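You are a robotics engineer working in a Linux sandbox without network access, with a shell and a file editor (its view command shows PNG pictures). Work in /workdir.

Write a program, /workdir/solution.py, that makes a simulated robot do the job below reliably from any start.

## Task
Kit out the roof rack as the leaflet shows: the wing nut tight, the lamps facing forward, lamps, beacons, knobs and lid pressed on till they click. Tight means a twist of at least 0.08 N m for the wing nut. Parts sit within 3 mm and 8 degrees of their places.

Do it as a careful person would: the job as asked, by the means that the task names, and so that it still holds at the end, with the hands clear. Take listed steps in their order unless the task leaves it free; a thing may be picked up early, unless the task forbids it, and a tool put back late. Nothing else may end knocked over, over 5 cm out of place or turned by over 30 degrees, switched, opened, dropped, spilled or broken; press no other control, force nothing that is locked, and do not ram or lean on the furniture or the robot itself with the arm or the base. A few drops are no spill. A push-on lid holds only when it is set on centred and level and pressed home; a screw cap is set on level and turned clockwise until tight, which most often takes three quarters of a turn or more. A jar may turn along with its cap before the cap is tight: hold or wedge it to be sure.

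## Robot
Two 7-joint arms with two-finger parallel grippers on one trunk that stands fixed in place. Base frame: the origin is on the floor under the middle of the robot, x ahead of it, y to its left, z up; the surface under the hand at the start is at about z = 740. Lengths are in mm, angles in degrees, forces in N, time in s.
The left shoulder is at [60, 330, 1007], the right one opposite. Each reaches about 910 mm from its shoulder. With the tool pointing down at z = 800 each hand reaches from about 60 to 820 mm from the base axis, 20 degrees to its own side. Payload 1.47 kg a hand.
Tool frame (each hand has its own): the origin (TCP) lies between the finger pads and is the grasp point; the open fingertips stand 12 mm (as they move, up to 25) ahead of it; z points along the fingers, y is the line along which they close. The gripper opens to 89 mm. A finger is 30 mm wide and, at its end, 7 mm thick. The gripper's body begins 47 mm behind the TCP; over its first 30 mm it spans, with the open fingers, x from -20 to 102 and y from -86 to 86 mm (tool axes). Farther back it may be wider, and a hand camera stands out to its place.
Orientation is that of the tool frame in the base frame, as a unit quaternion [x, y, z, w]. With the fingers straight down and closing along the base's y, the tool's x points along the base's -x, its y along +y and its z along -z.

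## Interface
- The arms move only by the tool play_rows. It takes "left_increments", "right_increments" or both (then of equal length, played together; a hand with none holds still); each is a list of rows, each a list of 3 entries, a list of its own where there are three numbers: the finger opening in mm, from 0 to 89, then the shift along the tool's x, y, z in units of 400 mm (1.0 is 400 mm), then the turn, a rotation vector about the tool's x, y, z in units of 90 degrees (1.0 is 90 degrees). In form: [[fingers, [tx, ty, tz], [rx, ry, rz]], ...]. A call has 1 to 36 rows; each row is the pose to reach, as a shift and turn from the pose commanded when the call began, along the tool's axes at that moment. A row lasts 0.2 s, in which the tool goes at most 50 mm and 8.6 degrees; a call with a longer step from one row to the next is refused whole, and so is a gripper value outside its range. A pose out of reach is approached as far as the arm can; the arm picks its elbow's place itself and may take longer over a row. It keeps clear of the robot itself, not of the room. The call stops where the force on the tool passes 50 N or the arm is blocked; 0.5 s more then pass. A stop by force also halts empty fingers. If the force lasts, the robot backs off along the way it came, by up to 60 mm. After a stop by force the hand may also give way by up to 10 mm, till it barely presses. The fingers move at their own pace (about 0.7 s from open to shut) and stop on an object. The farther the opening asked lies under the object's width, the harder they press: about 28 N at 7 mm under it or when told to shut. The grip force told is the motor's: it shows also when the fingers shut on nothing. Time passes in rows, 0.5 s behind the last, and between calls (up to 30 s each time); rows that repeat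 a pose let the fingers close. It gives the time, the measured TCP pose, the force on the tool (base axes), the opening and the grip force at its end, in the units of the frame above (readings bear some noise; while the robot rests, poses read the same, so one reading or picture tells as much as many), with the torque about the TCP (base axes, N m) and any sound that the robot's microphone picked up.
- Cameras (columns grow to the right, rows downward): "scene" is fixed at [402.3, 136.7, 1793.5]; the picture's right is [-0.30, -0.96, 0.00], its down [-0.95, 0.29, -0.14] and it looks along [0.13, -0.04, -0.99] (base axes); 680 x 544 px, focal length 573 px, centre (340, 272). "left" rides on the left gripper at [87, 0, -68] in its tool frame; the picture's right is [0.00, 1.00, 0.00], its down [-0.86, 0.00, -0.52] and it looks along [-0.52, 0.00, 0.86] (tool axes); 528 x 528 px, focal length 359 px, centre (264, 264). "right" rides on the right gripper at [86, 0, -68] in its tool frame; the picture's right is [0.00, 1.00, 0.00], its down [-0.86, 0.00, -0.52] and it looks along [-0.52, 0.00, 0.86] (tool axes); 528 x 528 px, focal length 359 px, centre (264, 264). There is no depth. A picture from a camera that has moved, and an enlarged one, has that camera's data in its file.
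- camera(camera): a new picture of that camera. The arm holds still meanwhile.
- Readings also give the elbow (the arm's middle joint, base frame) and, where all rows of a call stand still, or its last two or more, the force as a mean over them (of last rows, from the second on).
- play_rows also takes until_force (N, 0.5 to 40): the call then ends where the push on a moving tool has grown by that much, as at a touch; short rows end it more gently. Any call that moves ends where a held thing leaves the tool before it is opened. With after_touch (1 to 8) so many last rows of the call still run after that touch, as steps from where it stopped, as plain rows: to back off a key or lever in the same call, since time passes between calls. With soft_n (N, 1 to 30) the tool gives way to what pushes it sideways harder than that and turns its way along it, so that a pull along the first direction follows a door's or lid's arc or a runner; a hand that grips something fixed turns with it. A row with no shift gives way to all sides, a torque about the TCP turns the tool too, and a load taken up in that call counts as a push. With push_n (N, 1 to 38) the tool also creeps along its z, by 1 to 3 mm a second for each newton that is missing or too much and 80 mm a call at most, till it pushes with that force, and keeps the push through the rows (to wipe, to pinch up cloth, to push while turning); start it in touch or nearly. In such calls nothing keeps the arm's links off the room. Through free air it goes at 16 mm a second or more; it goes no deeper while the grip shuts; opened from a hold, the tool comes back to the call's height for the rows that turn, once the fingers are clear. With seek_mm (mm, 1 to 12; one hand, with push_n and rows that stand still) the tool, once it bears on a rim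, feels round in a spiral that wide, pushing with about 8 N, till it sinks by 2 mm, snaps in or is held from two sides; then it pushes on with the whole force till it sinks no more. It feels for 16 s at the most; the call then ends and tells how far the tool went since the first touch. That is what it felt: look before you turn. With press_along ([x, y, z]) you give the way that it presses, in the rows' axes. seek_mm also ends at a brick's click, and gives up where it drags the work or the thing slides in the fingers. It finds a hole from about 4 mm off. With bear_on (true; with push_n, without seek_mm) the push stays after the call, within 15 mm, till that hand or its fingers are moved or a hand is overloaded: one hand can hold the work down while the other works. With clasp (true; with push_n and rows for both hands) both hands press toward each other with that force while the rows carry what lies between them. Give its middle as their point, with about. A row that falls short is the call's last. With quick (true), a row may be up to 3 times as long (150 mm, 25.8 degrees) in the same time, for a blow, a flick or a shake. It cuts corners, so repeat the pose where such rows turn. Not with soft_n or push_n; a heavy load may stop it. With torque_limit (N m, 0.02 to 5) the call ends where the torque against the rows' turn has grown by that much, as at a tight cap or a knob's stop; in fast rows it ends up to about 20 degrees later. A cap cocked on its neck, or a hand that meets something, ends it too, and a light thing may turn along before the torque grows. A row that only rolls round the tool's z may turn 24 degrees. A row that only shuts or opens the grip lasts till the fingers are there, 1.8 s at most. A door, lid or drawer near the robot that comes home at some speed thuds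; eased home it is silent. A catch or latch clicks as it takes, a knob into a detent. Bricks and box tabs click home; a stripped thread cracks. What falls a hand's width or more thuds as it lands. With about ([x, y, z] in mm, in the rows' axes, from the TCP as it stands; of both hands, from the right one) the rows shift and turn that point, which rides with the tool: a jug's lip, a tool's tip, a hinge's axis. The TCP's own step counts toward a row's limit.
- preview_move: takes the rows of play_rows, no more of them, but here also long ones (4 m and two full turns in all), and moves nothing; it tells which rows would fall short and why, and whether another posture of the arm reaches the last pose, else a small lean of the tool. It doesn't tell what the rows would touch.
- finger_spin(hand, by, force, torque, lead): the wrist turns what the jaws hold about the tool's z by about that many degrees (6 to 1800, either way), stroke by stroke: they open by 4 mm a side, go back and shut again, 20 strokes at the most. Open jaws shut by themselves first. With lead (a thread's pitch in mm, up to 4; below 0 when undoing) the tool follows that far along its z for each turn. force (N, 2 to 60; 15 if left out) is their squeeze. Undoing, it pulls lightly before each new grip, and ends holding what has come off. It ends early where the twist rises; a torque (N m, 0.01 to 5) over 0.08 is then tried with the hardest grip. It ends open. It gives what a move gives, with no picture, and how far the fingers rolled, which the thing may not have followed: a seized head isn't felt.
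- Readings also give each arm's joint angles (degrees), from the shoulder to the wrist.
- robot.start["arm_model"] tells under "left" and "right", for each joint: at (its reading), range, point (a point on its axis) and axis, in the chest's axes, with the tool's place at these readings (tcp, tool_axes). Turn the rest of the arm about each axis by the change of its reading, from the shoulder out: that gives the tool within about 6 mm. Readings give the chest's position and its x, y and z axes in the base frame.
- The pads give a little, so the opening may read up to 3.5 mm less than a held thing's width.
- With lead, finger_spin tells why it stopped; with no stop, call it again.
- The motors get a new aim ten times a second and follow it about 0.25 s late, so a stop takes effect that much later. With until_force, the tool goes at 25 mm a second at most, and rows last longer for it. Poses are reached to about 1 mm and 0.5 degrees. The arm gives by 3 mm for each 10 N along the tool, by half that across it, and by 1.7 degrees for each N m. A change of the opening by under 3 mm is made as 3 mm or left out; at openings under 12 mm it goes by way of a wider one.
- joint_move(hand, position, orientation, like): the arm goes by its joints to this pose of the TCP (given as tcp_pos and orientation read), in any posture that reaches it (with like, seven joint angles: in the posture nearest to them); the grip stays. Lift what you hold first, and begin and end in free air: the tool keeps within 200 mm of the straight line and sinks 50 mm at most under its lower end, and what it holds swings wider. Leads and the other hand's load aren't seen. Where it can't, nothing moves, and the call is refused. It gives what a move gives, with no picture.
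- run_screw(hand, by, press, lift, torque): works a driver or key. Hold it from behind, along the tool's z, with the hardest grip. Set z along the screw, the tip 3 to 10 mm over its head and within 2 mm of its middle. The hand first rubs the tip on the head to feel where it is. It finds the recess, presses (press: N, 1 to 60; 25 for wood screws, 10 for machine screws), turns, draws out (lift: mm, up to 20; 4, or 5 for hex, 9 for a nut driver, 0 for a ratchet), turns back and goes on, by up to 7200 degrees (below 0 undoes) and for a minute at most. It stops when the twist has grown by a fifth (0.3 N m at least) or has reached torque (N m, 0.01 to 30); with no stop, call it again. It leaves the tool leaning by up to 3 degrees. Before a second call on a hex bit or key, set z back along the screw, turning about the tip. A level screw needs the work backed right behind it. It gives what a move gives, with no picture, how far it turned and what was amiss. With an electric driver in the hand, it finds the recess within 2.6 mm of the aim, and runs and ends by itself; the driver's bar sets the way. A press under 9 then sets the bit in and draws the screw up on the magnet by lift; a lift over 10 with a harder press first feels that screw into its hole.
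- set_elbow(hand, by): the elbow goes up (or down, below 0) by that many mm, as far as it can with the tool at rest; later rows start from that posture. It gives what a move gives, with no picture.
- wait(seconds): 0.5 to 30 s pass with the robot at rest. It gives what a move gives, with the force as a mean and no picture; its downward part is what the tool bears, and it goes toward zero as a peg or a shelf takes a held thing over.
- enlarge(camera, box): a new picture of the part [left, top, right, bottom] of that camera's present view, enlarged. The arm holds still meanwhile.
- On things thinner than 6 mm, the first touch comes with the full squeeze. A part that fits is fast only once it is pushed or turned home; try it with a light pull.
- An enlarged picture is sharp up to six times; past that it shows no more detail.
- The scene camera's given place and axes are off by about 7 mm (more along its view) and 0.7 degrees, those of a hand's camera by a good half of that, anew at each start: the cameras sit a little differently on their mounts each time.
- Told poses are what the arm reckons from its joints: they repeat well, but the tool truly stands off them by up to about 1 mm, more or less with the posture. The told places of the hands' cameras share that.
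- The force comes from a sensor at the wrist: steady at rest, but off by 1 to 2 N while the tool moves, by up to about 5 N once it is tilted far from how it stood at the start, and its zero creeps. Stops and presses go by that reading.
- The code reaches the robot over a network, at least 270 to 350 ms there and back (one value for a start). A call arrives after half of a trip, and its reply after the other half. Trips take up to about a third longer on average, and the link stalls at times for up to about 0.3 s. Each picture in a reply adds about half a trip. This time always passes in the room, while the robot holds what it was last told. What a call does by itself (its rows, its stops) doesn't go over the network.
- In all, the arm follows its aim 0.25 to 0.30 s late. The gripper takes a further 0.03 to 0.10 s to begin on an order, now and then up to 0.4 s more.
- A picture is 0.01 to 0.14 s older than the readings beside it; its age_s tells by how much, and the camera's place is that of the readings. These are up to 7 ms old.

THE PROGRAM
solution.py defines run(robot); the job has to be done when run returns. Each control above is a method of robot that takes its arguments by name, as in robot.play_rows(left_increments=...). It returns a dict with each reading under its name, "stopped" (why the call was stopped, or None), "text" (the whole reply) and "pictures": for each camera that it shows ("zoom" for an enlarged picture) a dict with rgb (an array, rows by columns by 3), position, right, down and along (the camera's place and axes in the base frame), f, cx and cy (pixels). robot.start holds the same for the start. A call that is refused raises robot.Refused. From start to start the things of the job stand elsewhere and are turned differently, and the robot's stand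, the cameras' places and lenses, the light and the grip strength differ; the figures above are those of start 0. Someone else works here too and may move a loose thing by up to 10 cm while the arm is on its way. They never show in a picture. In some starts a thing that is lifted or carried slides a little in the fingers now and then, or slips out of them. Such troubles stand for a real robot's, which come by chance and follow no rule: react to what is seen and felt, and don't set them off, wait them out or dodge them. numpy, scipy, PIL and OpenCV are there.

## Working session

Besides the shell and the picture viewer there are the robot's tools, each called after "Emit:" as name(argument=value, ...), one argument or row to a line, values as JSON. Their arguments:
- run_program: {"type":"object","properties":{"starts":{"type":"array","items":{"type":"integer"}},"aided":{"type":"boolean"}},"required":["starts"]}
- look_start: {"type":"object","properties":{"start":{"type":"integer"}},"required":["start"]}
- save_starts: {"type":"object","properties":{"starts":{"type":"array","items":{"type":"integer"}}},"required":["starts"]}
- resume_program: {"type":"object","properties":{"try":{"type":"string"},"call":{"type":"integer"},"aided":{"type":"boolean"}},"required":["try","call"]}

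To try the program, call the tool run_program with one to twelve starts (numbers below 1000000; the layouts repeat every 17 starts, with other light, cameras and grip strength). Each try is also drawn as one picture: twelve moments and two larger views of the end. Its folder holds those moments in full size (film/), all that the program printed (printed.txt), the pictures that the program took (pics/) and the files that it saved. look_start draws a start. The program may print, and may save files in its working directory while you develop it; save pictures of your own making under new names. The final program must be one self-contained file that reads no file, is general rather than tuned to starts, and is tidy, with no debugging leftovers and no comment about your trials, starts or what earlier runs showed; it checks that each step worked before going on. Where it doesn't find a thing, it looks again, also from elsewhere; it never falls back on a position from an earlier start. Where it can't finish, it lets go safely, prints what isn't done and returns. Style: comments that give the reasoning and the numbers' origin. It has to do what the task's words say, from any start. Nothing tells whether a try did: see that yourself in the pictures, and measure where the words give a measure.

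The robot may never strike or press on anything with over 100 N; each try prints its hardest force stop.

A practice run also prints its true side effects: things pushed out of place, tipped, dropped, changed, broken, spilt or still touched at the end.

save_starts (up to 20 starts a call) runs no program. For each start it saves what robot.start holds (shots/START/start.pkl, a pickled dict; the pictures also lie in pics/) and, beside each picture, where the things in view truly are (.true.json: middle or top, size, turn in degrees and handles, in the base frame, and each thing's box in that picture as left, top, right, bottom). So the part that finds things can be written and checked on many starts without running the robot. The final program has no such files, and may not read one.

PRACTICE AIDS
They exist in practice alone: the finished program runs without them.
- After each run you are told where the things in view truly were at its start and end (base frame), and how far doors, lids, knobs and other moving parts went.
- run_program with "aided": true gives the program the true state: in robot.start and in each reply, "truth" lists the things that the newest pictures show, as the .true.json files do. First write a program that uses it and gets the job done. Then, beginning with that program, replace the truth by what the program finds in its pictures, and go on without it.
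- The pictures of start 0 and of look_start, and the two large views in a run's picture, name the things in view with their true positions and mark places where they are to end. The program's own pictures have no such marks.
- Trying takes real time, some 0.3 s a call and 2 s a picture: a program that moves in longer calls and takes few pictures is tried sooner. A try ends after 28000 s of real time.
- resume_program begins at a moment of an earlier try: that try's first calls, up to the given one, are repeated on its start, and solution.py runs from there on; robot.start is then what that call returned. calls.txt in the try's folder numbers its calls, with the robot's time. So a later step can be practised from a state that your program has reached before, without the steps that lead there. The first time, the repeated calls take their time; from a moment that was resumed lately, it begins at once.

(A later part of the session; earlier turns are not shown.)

View /workdir/view/a.png

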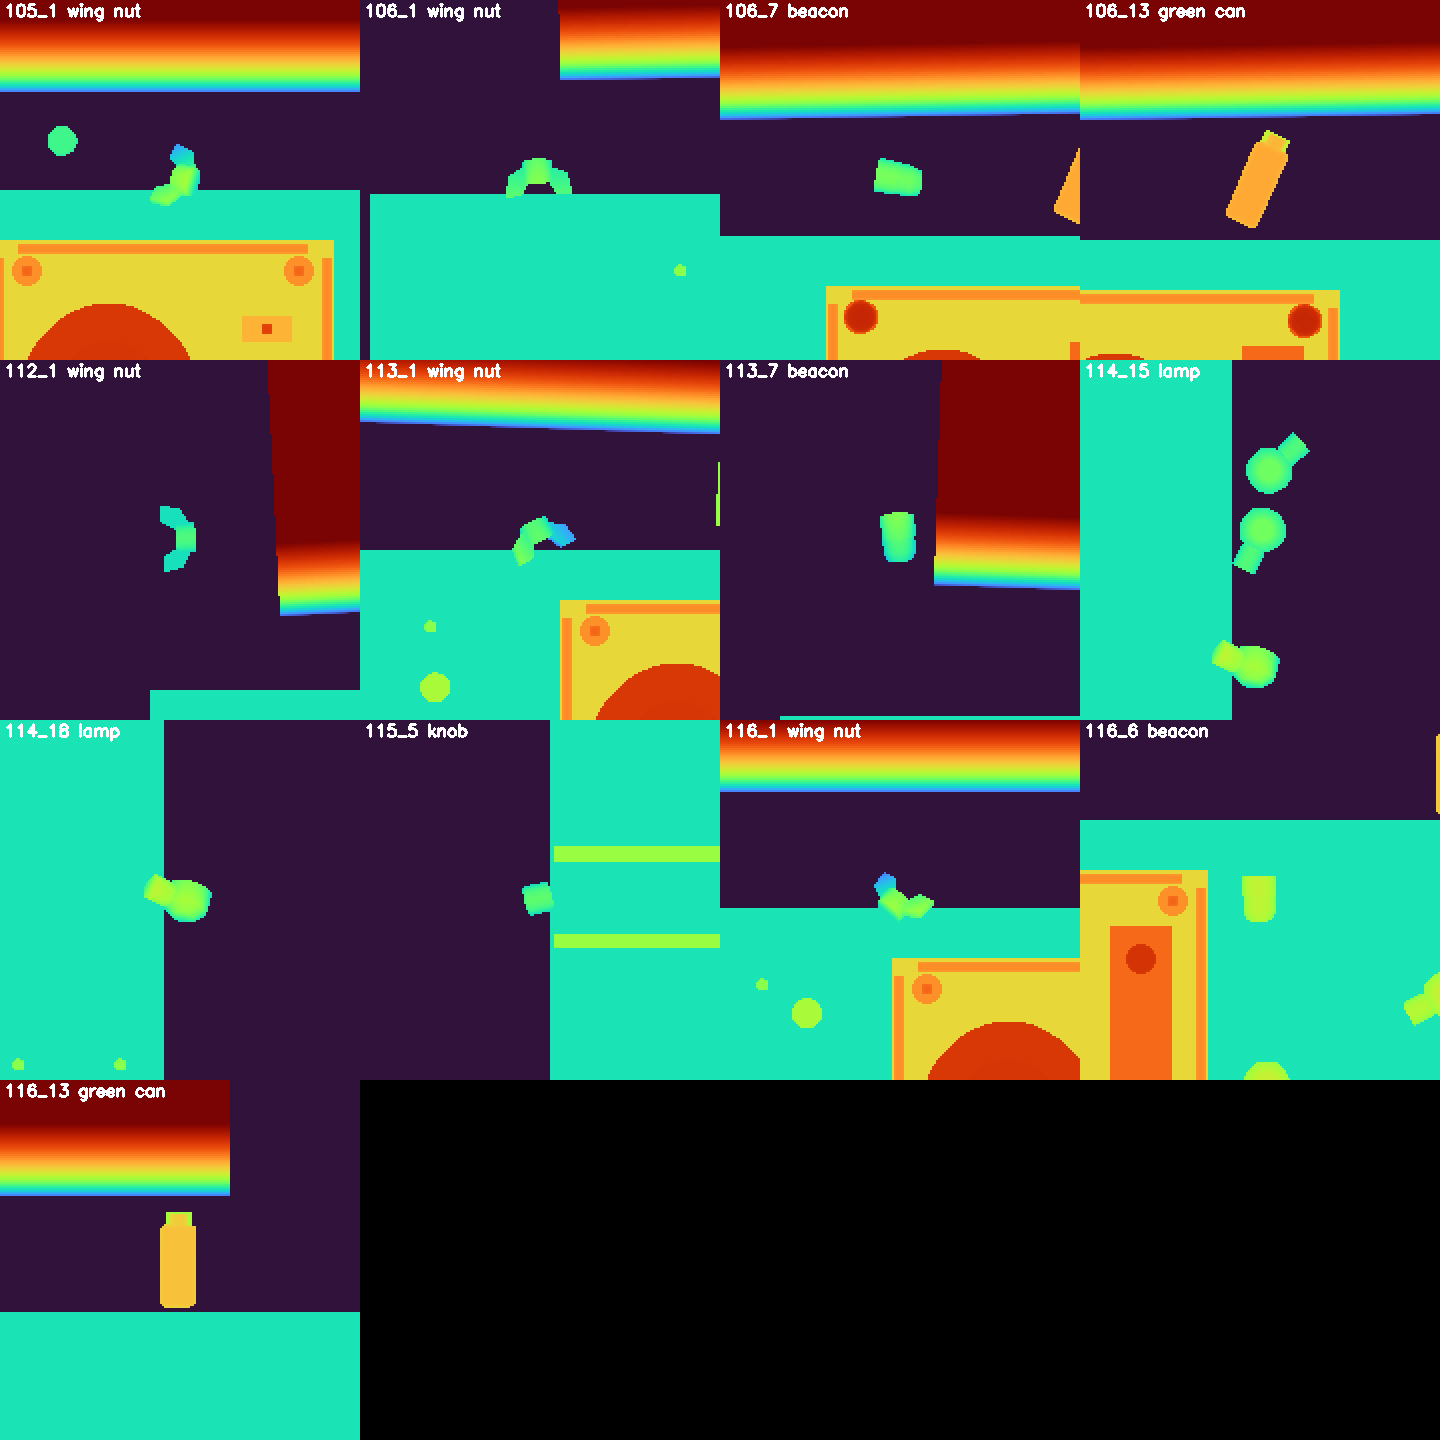

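```bash
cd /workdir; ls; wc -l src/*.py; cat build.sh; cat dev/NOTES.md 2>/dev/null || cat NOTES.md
```

```text
NOTES.md
build.sh
dev
pics
runs
shots
solution.py
src
start0
view
   195 src/a_geometry.py
   197 src/b_models.py
   175 src/c_vision.py
   283 src/d_scene.py
   203 src/e_finder.py
   271 src/f_arm.py
   143 src/g_planner.py
   220 src/h_eyes.py
   245 src/i_job.py
  1932 total
#!/bin/bash
cd /workdir; cat src/*.py > dev/sol.py; grep -v '# DEV$' dev/sol.py > dev/final.py
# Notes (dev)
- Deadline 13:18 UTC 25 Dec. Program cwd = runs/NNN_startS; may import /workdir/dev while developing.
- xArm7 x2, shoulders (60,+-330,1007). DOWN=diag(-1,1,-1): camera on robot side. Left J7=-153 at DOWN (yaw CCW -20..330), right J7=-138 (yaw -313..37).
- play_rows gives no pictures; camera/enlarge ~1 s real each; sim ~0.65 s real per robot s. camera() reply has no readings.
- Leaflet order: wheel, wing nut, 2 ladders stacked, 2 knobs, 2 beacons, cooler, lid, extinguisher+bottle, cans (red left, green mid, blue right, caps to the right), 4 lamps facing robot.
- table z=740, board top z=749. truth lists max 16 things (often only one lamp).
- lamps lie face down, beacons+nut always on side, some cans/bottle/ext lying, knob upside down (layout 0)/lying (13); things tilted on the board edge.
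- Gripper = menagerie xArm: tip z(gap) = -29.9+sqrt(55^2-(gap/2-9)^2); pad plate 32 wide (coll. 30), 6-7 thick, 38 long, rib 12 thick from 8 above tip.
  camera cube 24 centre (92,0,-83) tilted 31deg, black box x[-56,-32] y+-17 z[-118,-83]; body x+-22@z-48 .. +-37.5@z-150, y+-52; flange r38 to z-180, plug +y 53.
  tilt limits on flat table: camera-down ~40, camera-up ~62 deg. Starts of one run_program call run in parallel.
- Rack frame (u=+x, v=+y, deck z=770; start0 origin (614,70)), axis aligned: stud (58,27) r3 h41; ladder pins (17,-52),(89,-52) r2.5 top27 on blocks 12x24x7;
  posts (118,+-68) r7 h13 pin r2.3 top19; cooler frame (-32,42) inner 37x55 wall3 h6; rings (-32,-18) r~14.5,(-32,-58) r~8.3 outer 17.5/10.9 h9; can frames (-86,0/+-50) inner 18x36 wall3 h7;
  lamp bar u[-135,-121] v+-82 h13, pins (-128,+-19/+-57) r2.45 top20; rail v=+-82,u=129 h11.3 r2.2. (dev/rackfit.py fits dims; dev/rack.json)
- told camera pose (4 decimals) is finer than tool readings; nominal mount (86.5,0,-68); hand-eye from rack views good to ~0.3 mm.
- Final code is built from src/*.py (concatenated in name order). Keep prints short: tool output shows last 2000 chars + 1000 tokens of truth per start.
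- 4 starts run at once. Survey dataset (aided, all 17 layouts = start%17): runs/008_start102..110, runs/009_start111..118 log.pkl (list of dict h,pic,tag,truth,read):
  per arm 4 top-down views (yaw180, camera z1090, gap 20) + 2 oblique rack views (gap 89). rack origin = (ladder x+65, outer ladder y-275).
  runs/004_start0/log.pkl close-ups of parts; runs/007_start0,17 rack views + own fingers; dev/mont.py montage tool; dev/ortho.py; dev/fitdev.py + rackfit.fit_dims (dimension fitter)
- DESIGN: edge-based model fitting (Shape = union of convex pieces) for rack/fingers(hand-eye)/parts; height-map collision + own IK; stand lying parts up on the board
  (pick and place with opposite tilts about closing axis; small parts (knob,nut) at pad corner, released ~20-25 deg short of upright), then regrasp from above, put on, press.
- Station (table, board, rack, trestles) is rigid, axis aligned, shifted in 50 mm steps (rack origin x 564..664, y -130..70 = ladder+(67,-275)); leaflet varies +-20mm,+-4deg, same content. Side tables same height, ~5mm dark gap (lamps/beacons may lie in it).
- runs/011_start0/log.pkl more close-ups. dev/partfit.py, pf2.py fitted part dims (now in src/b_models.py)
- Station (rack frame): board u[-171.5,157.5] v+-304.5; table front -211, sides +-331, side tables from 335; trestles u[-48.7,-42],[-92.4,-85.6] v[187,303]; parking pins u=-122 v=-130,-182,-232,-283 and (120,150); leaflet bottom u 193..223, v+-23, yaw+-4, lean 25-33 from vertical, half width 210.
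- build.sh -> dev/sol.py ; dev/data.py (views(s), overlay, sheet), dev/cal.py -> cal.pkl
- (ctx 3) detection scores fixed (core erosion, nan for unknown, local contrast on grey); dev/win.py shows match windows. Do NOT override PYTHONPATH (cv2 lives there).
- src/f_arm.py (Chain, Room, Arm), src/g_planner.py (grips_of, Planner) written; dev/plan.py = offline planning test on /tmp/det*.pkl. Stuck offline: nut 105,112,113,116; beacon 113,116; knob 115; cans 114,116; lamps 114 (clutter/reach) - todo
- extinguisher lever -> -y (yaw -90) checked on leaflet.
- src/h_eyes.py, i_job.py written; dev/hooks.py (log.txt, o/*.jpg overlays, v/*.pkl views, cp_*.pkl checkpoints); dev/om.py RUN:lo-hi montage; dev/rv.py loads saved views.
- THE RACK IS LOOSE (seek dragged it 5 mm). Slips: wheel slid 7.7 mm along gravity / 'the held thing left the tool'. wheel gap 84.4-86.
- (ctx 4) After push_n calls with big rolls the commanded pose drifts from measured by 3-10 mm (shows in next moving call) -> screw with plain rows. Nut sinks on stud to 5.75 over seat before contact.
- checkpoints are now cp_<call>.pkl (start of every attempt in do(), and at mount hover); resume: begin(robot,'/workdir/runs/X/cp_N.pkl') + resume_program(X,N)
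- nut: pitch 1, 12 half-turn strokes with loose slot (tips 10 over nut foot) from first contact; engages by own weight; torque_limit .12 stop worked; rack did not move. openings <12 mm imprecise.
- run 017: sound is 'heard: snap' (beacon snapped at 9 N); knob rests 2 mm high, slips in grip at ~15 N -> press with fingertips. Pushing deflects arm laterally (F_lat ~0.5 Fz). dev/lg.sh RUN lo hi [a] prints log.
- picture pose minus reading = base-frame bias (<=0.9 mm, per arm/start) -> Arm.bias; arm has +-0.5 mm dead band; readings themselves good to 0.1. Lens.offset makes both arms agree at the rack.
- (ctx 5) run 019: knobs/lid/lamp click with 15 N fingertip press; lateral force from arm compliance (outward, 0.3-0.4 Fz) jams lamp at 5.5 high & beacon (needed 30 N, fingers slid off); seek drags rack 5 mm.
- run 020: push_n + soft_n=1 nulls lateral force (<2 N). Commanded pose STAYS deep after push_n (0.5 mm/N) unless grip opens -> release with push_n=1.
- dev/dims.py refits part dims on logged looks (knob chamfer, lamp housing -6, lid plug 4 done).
```

```bash
cd /workdir; cat src/a_geometry.py src/b_models.py
```

```text
import collections
import contextlib
import functools
import itertools
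import re

import cv2
import numpy as np
from scipy import ndimage
from scipy.spatial import ConvexHull
from scipy.spatial.transform import Rotation, Slerp

# ---------------------------------------------------------------------------------------------
# Poses: 4 x 4 matrices, lengths in mm, angles in degrees unless said otherwise.
# ---------------------------------------------------------------------------------------------

X, Y, Z = np.eye(3)


def unit(v):
    return v / np.linalg.norm(v, axis=-1, keepdims=True)


def pose(R=np.eye(3), p=(0, 0, 0)):
    T = np.eye(4)
    T[:3, :3], T[:3, 3] = R, p
    return T


def poses(R, p):
    T = np.tile(np.eye(4), (len(p), 1, 1))
    T[:, :3, :3], T[:, :3, 3] = R, p
    return T


def shift(x, y=None, z=None):
    return pose(p=x if y is None else (x, y, z))


def turn(axis, degrees):
    return pose(Rotation.from_rotvec(unit(np.asarray(axis, float)) * degrees, degrees=True).as_matrix())


def nudge(step):
    """The pose of a small step: a shift in mm, then a rotation vector in degrees."""
    return pose(Rotation.from_rotvec(step[3:], degrees=True).as_matrix(), step[:3])


def inverse(T):
    return pose(T[:3, :3].T, -T[:3, :3].T @ T[:3, 3])


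def moved(T, points):
    return points @ T[:3, :3].T + T[:3, 3]


def rotation_vector(T):
    return Rotation.from_matrix(T[..., :3, :3]).as_rotvec(degrees=True)


def angle_between(a, b):
    return np.degrees(np.arccos(np.clip(np.sum(unit(a) * unit(b), -1), -1, 1)))


def swing(a, b):
    """The shortest turn that takes direction a to direction b."""
    axis = np.cross(a, b)
    if np.linalg.norm(axis) < 1e-9:
        axis = np.cross(a, X if abs(unit(a)[0]) < 0.9 else Y)
    return turn(axis, angle_between(a, b))


def yaw_of(T):
    return np.degrees(np.arctan2(T[1, 0] - T[0, 1], T[0, 0] + T[1, 1]))


def level_pose(T, height=None):
    """The pose without its tilt, at its own height or at that one."""
    return shift(*T[:2, 3], T[2, 3] if height is None else height) @ turn(Z, yaw_of(T))


def raised(T, height):
    return shift(0, 0, height) @ T


def about(point, T):
    return shift(point) @ T @ shift(-np.asarray(point))


# ---------------------------------------------------------------------------------------------
# Shapes: unions of convex pieces, each given by its corners.
# ---------------------------------------------------------------------------------------------

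def box(xs, ys, zs):
    return np.array(list(itertools.product(xs, ys, zs)), float)


def circle(radius, z, at=(0, 0), n=32):
    a = np.arange(n) * 2 * np.pi / n
    return np.stack([at[0] + radius * np.cos(a), at[1] + radius * np.sin(a), np.full(n, z)], 1)


def lathe(profile, at=(0, 0), n=32):
    """A round piece from its (radius, height) profile."""
    return np.vstack([circle(r, z, at, n) for r, z in profile])


def rounded(length, width, radius, z, at=(0, 0)):
    """The outline of a rectangle with round corners."""
    a = np.radians([q * 90 + s for q in range(4) for s in (0, 22.5, 45, 67.5, 90)])
    sx, sy = np.repeat([1, -1, -1, 1], 5), np.repeat([1, 1, -1, -1], 5)
    return np.stack([at[0] + sx * (length / 2 - radius) + radius * np.cos(a),
                     at[1] + sy * (width / 2 - radius) + radius * np.sin(a), np.full(20, z)], 1)


def hull_planes(pieces):
    """The bounding planes of each piece, as rows of an outward normal and an offset."""
    equations = [ConvexHull(piece).equations for piece in pieces]
    return [e[np.unique(e.round(4), axis=0, return_index=True)[1]] for e in equations]


def hidden(planes, points, eye, margin):
    """Which points the pieces with these planes, grown by the margin, hide from the eye."""
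    result = np.zeros(len(points), bool)
    for e in planes:
        here, there = points @ e[:, :3].T + (e[:, 3] - margin), e[:, :3] @ eye + (e[:, 3] - margin)
        near = np.nonzero(~(here[:, there > 0] > 0).any(1))[0]
        here = here[near]
        cross = here / np.where(here == there, 1e-9, here - there)
        result[near] |= np.where(here > 0, cross, 0).max(1) < np.where(there > 0, cross, 1).min(1)
    return result


class Shape:
    """Convex pieces, plus closed level outlines on their faces (holes, hollows, colour borders).

    All edges are cut into samples. A sample shows in a picture where one of its two faces
    looks toward the camera and the other away, or where both show and meet at a sharp angle.
    """

    def __init__(self, pieces, outlines=(), spacing=1.5):
        self.pieces = pieces
        self.corners = np.vstack(pieces)
        self.planes = hull_planes(pieces)
        self.starts = np.cumsum([0] + [len(piece) for piece in pieces])
        self.centres = np.array([piece.mean(0) for piece in pieces])
        ends, faces, first = [], [], 0
        for piece in pieces:
            hull = ConvexHull(piece)
            normals = hull.equations[:, :3]
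            for f, k in zip(*np.nonzero(hull.neighbors > np.arange(len(normals))[:, None])):
                g = hull.neighbors[f, k]
                if normals[f] @ normals[g] < 0.9999:
                    ends.append(np.delete(hull.simplices[f], k) + first)
                    faces.append([normals[f], normals[g]])
            first += len(piece)
        solid = len(ends)
        for line, normal in outlines:
            for k in range(len(line)):
                ends.append([first + k, first + (k + 1) % len(line)])
                faces.append([normal, normal])
            first += len(line)
        nodes = np.vstack([self.corners] + [line for line, _ in outlines])
        ends, faces = np.array(ends), np.array(faces, float)
        span = nodes[ends[:, 1]] - nodes[ends[:, 0]]
        length = np.linalg.norm(span, axis=1)
        count = np.ceil(length / spacing).astype(int)
        edge = np.repeat(np.arange(len(ends)), count)
        share = np.concatenate([(np.arange(n) + 0.5) / n for n in count])
        points = nodes[ends[edge, 0]] + share[:, None] * span[edge]
        sharp = (np.sum(faces[:, 0] * faces[:, 1], 1) < np.cos(np.radians(28))) | (np.arange(len(ends)) >= solid)
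        # An edge that lies inside another piece, or flush with it, does not show.
        keep = (self.depth(points + 0.05 * unit(faces[edge].sum(1))) > 0) | (edge >= solid)
        edge = edge[keep]
        self.points, self.faces, self.sharp = points[keep], faces[edge], sharp[edge]
        self.along, self.weight = unit(span[edge]), (length / count / spacing)[edge]
        self.ends, self.share = ends[edge], share[keep]  # DEV
        self.middle = (self.corners.min(0) + self.corners.max(0)) / 2
        self.radius = np.linalg.norm(self.corners - self.middle, axis=1).max()

    def drop(self, unwanted):
        """Leaves out the samples of edges that the real thing does not have."""
        for name in 'points', 'faces', 'sharp', 'along', 'weight':
            setattr(self, name, getattr(self, name)[~unwanted])

    def depth(self, points):
        """Roughly how far the points lie outside the shape; below zero inside."""
        return np.min([(points @ e[:, :3].T + e[:, 3]).max(1) for e in self.planes], 0)

    def showing(self, eye):
        """The samples that show from the eye."""
        facing = np.einsum('nij,nj->ni', self.faces, unit(eye - self.points))
        rim = facing[:, 0] * facing[:, 1] < 0
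        index = np.nonzero(rim | (self.sharp & (facing.min(1) > 0.15)))[0]
        return index[~hidden(self.planes, self.points[index], eye, -0.08)]


# ---------------------------------------------------------------------------------------------
# The hand, in the tool frame. Sizes are measured from pictures of it.
# ---------------------------------------------------------------------------------------------

def fingertip(gap):
    """How far the fingertips stand ahead of the TCP: they swing on links 55 mm long."""
    return -29.9 + np.sqrt(55 ** 2 - (gap / 2 - 9) ** 2)


def finger_poses(gap):
    return [shift(0, side * gap / 2, fingertip(gap)) @ turn(Z, 90 - 90 * side) for side in (1, -1)]


def slab(width, top, tip, radius, ys):
    return np.vstack([rounded(width, tip - top, radius, y, (0, (top + tip) / 2))[:, [0, 2, 1]] for y in ys])


# Pad, plate and rib of one finger, from the middle of the pad's lower edge.
FINGER = Shape([slab(29.2, -38, -1.3, 2.7, (0.1, 2.1)), slab(31.8, -42, 0, 4, (2.1, 7)),
                slab(15.6, -45, -8.8, 4.6, (7, 14))], spacing=1)
FINGER.drop(FINGER.points[:, 2] < -30)

# The hand camera as the robot tells it: picture's right, down and along, and its place.
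MOUNT = shift(86.5, 0, -68) @ turn(Y, -31.16) @ turn(Z, 90)


def jaw_pieces(gap):
    """Both fingers and the links that carry them, as plain blocks."""
    half, tip = gap / 2, fingertip(gap)
    pivots = [(20, -76), (35, -91), (half + 11, tip - 46), (half + 26, tip - 61)]
    links = np.array([(x, y + 8 * np.cos(a), z + 8 * np.sin(a)) for x in (-19, 19) for y, z in pivots
                      for a in np.arange(8) * np.pi / 4])
    jaw = [box((-15, 15), (half, half + 7), (tip - 42, tip)),
           box((-8, 8), (half + 7, half + 14), (tip - 45, tip - 8)), links]
    return jaw + [piece * [1, -1, 1] for piece in jaw]


# The gripper's body and flange, the box on its back, the camera and its bracket.
BODY_PIECES = [np.vstack([box((-22, 22), (-52, 52), [-47]), box((-38, 38), (-53, 53), (-150, -185))]),
               box((-57, -30), (-18, 18), (-119, -82)),
               moved(shift(92, 0, -83) @ turn(Y, -31), box((-14, 14), (-14, 14), (-14, 14))),
               box((30, 100), (-14, 14), (-125, -90))]


# ---------------------------------------------------------------------------------------------
# The rack and what stands fixed round it, measured from pictures. The rack's frame lies in the
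# middle of its deck: x from the lamp bar to the beacon posts, y to the left of that.
# ---------------------------------------------------------------------------------------------

TABLE, BOARD, BAR = -30, -21, 13


def pin(at, radius, foot, top):
    return lathe([(radius, foot), (radius, top - 0.7), (radius - 0.7, top)], at, 16)


def frame(at, length, width, height):
    """Four walls, 2.9 mm thick, round a hollow."""
    (x, y), a, b = at, length / 2, width / 2
    return ([box((x - a - 2.9, x + a + 2.9), (y + s * b, y + s * (b + 2.9)), (0, height)) for s in (1, -1)]
            + [box((x + s * a, x + s * (a + 2.9)), (y - b, y + b), (0, height)) for s in (1, -1)])


def rail(start, end):
    section = moved(swing(Z, np.subtract(end, start)), circle(2.2, 0, n=16))
    return np.vstack([section + start, section + end])


STUD, COOLER_FRAME, BIG_RING, SMALL_RING = (58, 27), (-32, 42), (-32, -18), (-32, -58)
LADDER_PINS, POSTS = [(17, -52), (89, -52)], [(118, 68), (118, -68)]
CAN_FRAMES, LAMP_PINS = [(-86, y) for y in (50, 0, -50)], [(-128, y) for y in (57, 19, -19, -57)]

RACK = Shape([pin(STUD, 2.9, 0, 41), box((-134.8, -121.3), (-81.7, 81.7), (0, BAR)),
              lathe([(17.5, 0), (17.5, 9)], BIG_RING), lathe([(10.9, 0), (10.9, 9)], SMALL_RING),
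              rail((-120, 82, 11.3), (124, 82, 11.3)), rail((-120, -82, 11.3), (124, -82, 11.3)),
              rail((129.2, -72, 11.3), (129.2, 72, 11.3))]
             + [box((x - 5.9, x + 5.9), (y - 11.9, y + 11.9), (0, 7)) for x, y in LADDER_PINS]
             + [pin(at, 2.45, 7, 27) for at in LADDER_PINS]
             + [lathe([(6.8, 0), (6.8, 13)], at) for at in POSTS] + [pin(at, 2.3, 13, 19.3) for at in POSTS]
             + [pin(at, 2.45, BAR, 20) for at in LAMP_PINS]
             + frame(COOLER_FRAME, 37.1, 55.2, 6.2)
             + [wall for at in CAN_FRAMES for wall in frame(at, 18.15, 36.25, 7)],
             [(circle(15, 9, BIG_RING), Z), (circle(8.4, 9, SMALL_RING), Z)], spacing=2.5)

# The deck, the ladders' two trestles and the five spare pins in the board.
DECK = box((-135, 133), (-85, 85), (BOARD, 0))
FIXTURES = ([box((x - 3.4, x + 3.4), (187, 303), (BOARD, BOARD + 10)) for x in (-45.3, -89)]
            + [pin(at, 2.5, BOARD, BOARD + 9) for at in
               [(-122, -130), (-122, -182), (-122, -232), (-122, -283), (120, 150)]])
BOARD_X, BOARD_Y, TABLE_FRONT, TABLE_SIDE = (-171.5, 157.5), (-304.5, 304.5), -211, 333

# The things on the next tables are not looked at, so the hands keep out of these blocks.
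NEXT_DOOR = [box(xs, (side * 415, side * 630), (TABLE, TABLE + height))
             for side in (1, -1) for xs, height in (((-200, 400), 45), ((150, 400), 320))]

# The leaflet on its foot, from the middle of its lower edge. It leans back by 25 to 33 degrees
# and is 420 mm wide; this block holds all of that.
LEAFLET = np.array([(x, y, z) for y in (-222, 222) for x, z in ((-3, 0), (140, 315), (200, 315), (200, 0))], float)


# ---------------------------------------------------------------------------------------------
# The loose parts, measured from pictures. Each stands on z = 0 as it will on the rack.
# ---------------------------------------------------------------------------------------------

# A hold: the direction that the fingers close along, the part's width there, the patch that the
# pads bear on (ranges of x, y and z, midway between them), and whether it is firm enough for mounting.
Hold = collections.namedtuple('Hold', 'closing width xs ys zs firm', defaults=[True])
NIL = (0, 0)


class Kind:
    """A kind of part.

    pieces: (colour, corners), the colour that marks the part first; 'pale' is for small grey or
    white pieces, which show poorly in the shade. fold: in how many turns about its z it looks
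    the same, 0 for any. rests: which of its directions can point up when it lies still.
    rock: by how many degrees it may lean when it is let go and still fall on its foot, about
    half its tipping angle. rolls: whether it can lie on any side."""

    def __init__(self, name, pieces, fold, rests, holds, rock=0, rolls=False, outlines=()):
        self.name, self.fold, self.rests, self.holds, self.rock, self.rolls = name, fold, rests, holds, rock, rolls
        self.colours = [colour for colour, _ in pieces]
        self.shape = Shape([corners for _, corners in pieces], outlines, spacing=1.0)
        self.height = self.shape.corners[:, 2].max()


def block(length, width, foot, top, radius, steps):
    """A block with all its edges rounded, in so many steps."""
    a = np.linspace(0, np.pi / 2, steps + 1)
    return np.vstack([rounded(length - 2 * inset, width - 2 * inset, max(2.6 - inset, 0.2), z)
                      for inset, rise in radius * (1 - np.stack([np.cos(a), np.sin(a)], 1)) for z in (foot + rise, top - rise)])


def jerry_can(colour):
    handles = np.array([(x, y, z) for x, z in ((-16, 40), (-13.6, 46.7), (3.1, 46.7), (5.3, 40)) for y in (-6, 6)])
    can = Kind(colour + ' can', [(colour, block(35, 17, 0, 40.2, 2.4, 2)), (colour, handles),
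                                 ('pale', lathe([(4.1, 40.2), (4.1, 45.7)], (11.4, 0), 16))],
               1, [Z, Y, -Y, X, -X], 
               [Hold(Y, 17, (-14, 14), NIL, (3, 37)), Hold(X, 35, NIL, (-6, 6), (3, 37)),
                Hold(Z, 46.7, (-12, 2), (-5, 5), (23.4, 23.4), False)], rock=8)
    # The three thin handles have no outline that a block could match.
    can.shape.drop((can.shape.points[:, 2] > 40.1) & (can.shape.points[:, 0] < 6))
    return can


def lamp_head(profile):
    return moved(shift(0, 0, 21) @ turn(Y, 90), lathe(profile))


WING = np.array([(x, y, z) for x, z in ((5.8, 2.3), (14.9, 6.9), (15.9, 15.7), (9.2, 15.7), (5.1, 8.5))
                 for y in (-2, 2)])

WHEEL = Kind('wheel', [('black', lathe([(43, 0), (43, 30)], n=48)), ('pale', lathe([(24.6, 29), (24.6, 30.2)], n=48))],
             0, [Z], [Hold(Y, 84, NIL, NIL, (2, 29))], outlines=[(circle(r, 30.3), Z) for r in (7.2, 3.3)])
NUT = Kind('wing nut', [('yellow', lathe([(7, 0), (7, 8.3)])), ('yellow', WING), ('yellow', WING * [-1, 1, 1])],
           2, [Z, Y, -Z], 
           [Hold(Y, 14, NIL, NIL, (1, 8.2)), Hold(X, 31.8, NIL, (-2, 2), (11, 15.7), False),
            Hold(Z, 15.7, (-13, 13), (-2, 2), (7.9, 7.9), False)], rock=22,
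           outlines=[(circle(4.1, 0), -Z), (circle(3.3, 8.3), Z)])
LADDER = Kind('sand ladder', [('orange', box((-52, 52), (-14.8, 14.8), (0, 6)))],
              2, [Z], [Hold(Y, 30, (-12, 12), NIL, (0.5, 6))], outlines=[(circle(3.3, 6, (x, 0), 16), Z) for x in (-36, 36)])
KNOB = Kind('knob', [('black', lathe([(6.8, 0), (7, 0.7), (7, 11.3), (6.2, 12.1)]))],
            0, [Z, -Z, X], [Hold(Y, 14, NIL, NIL, (0.5, 11.3)), Hold(Z, 12.1, (-5, 5), (-5, 5), (6, 6), False)],
            rock=25, rolls=True, outlines=[(circle(3.6, 0), -Z)])
BEACON = Kind('beacon', [('orange', lathe([(7.5, 9), (7.5, 17), (6, 21), (2.5, 22)])), ('black', lathe([(8, 0), (8, 9)]))],
              0, [Z, X], [Hold(Y, 15.5, NIL, NIL, (1, 17)), Hold(Z, 22, (-2, 2), (-2, 2), (11, 11), False)],
              rock=18, rolls=True)
COOLER = Kind('cooler', [('teal', np.vstack([rounded(54, 36, 4, z) for z in (1, 26)]))],
              2, [Z, -Z, X, Y], [Hold(Y, 36, (-22, 22), NIL, (3, 26)), Hold(X, 54, NIL, (-13, 13), (3, 26))], rock=15,
              outlines=[(rounded(47.8, 29.8, 0.3, 26), Z)])
LID = Kind('lid', [('white', block(54.9, 37.1, 4, 11.3, 1.3, 4)), ('white', box((-23.5, 23.5), (-14.5, 14.5), (0, 4)))],
           2, [Z, -Z], [Hold(Y, 37, (-22, 22), NIL, (5, 10.5)), Hold(X, 55, NIL, (-13, 13), (5, 10.5))])
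EXTINGUISHER = Kind('extinguisher', [('red', lathe([(7.6, 25.3), (7.6, 31.5), (2.7, 38)])),
                                     ('red', lathe([(7.6, 0.5), (7.6, 14.3)])),
                                     ('pale', lathe([(7.6, 14.3), (7.6, 25.3)])),
                                     ('pale', lathe([(2.6, 38), (2.6, 42.8)], n=16)),
                                     ('black', box((-3, 7), (-1.5, 1.5), (42.8, 45.2)))],
                    1, [Z, X, -X, Y, -Y], 
                    [Hold(turn(Z, yaw)[:3, 0], 15, NIL, NIL, (2, 31)) for yaw in range(0, 180, 15)], rock=7, rolls=True)
BOTTLE = Kind('gas bottle', [('yellow', lathe([(14, 0.5), (14, 30.7), (11, 37.5), (7, 40)])),
                             ('yellow', lathe([(8, 40), (8, 47)]))],
              0, [Z, X], [Hold(Y, 27.5, NIL, NIL, (2, 30)), Hold(Z, 46.5, (-6, 6), (-6, 6), (23.7, 23.7), False)],
              rock=14, rolls=True, outlines=[(circle(5.4, 47), Z)])
CANS = [jerry_can(colour) for colour in ('red', 'green', 'blue')]
# The lamp's lens looks along its -x.
LAMP = Kind('lamp', [('black', lamp_head([(11, -6), (10, 4), (5, 8)])), ('black', lathe([(6, 0), (6, 10.1)])),
                     ('pale', lamp_head([(9.9, -6), (9.9, -6.5), (9.4, -7), (0.5, -8)]))],
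            1, [X, Z, -X, Y, -Y],
            [Hold(X, 16, NIL, (-4, 4), (17, 25)), Hold(Y, 21.5, (-6, 4), NIL, (21, 21), False),
             Hold(Z, 32, (-6, 4), NIL, (16, 16), False)], rock=6, outlines=[(circle(3.5, 0), -Z)])
LAMP.shape.drop(LAMP.shape.points[:, 0] < -7.05)

# What the kit holds, the big and plainly coloured things first: that is the order of searching.
KIT = ([WHEEL, COOLER, LID, LADDER, LADDER] + CANS
       + [BOTTLE, EXTINGUISHER, BEACON, BEACON, NUT] + [LAMP] * 4 + [KNOB] * 2)
```

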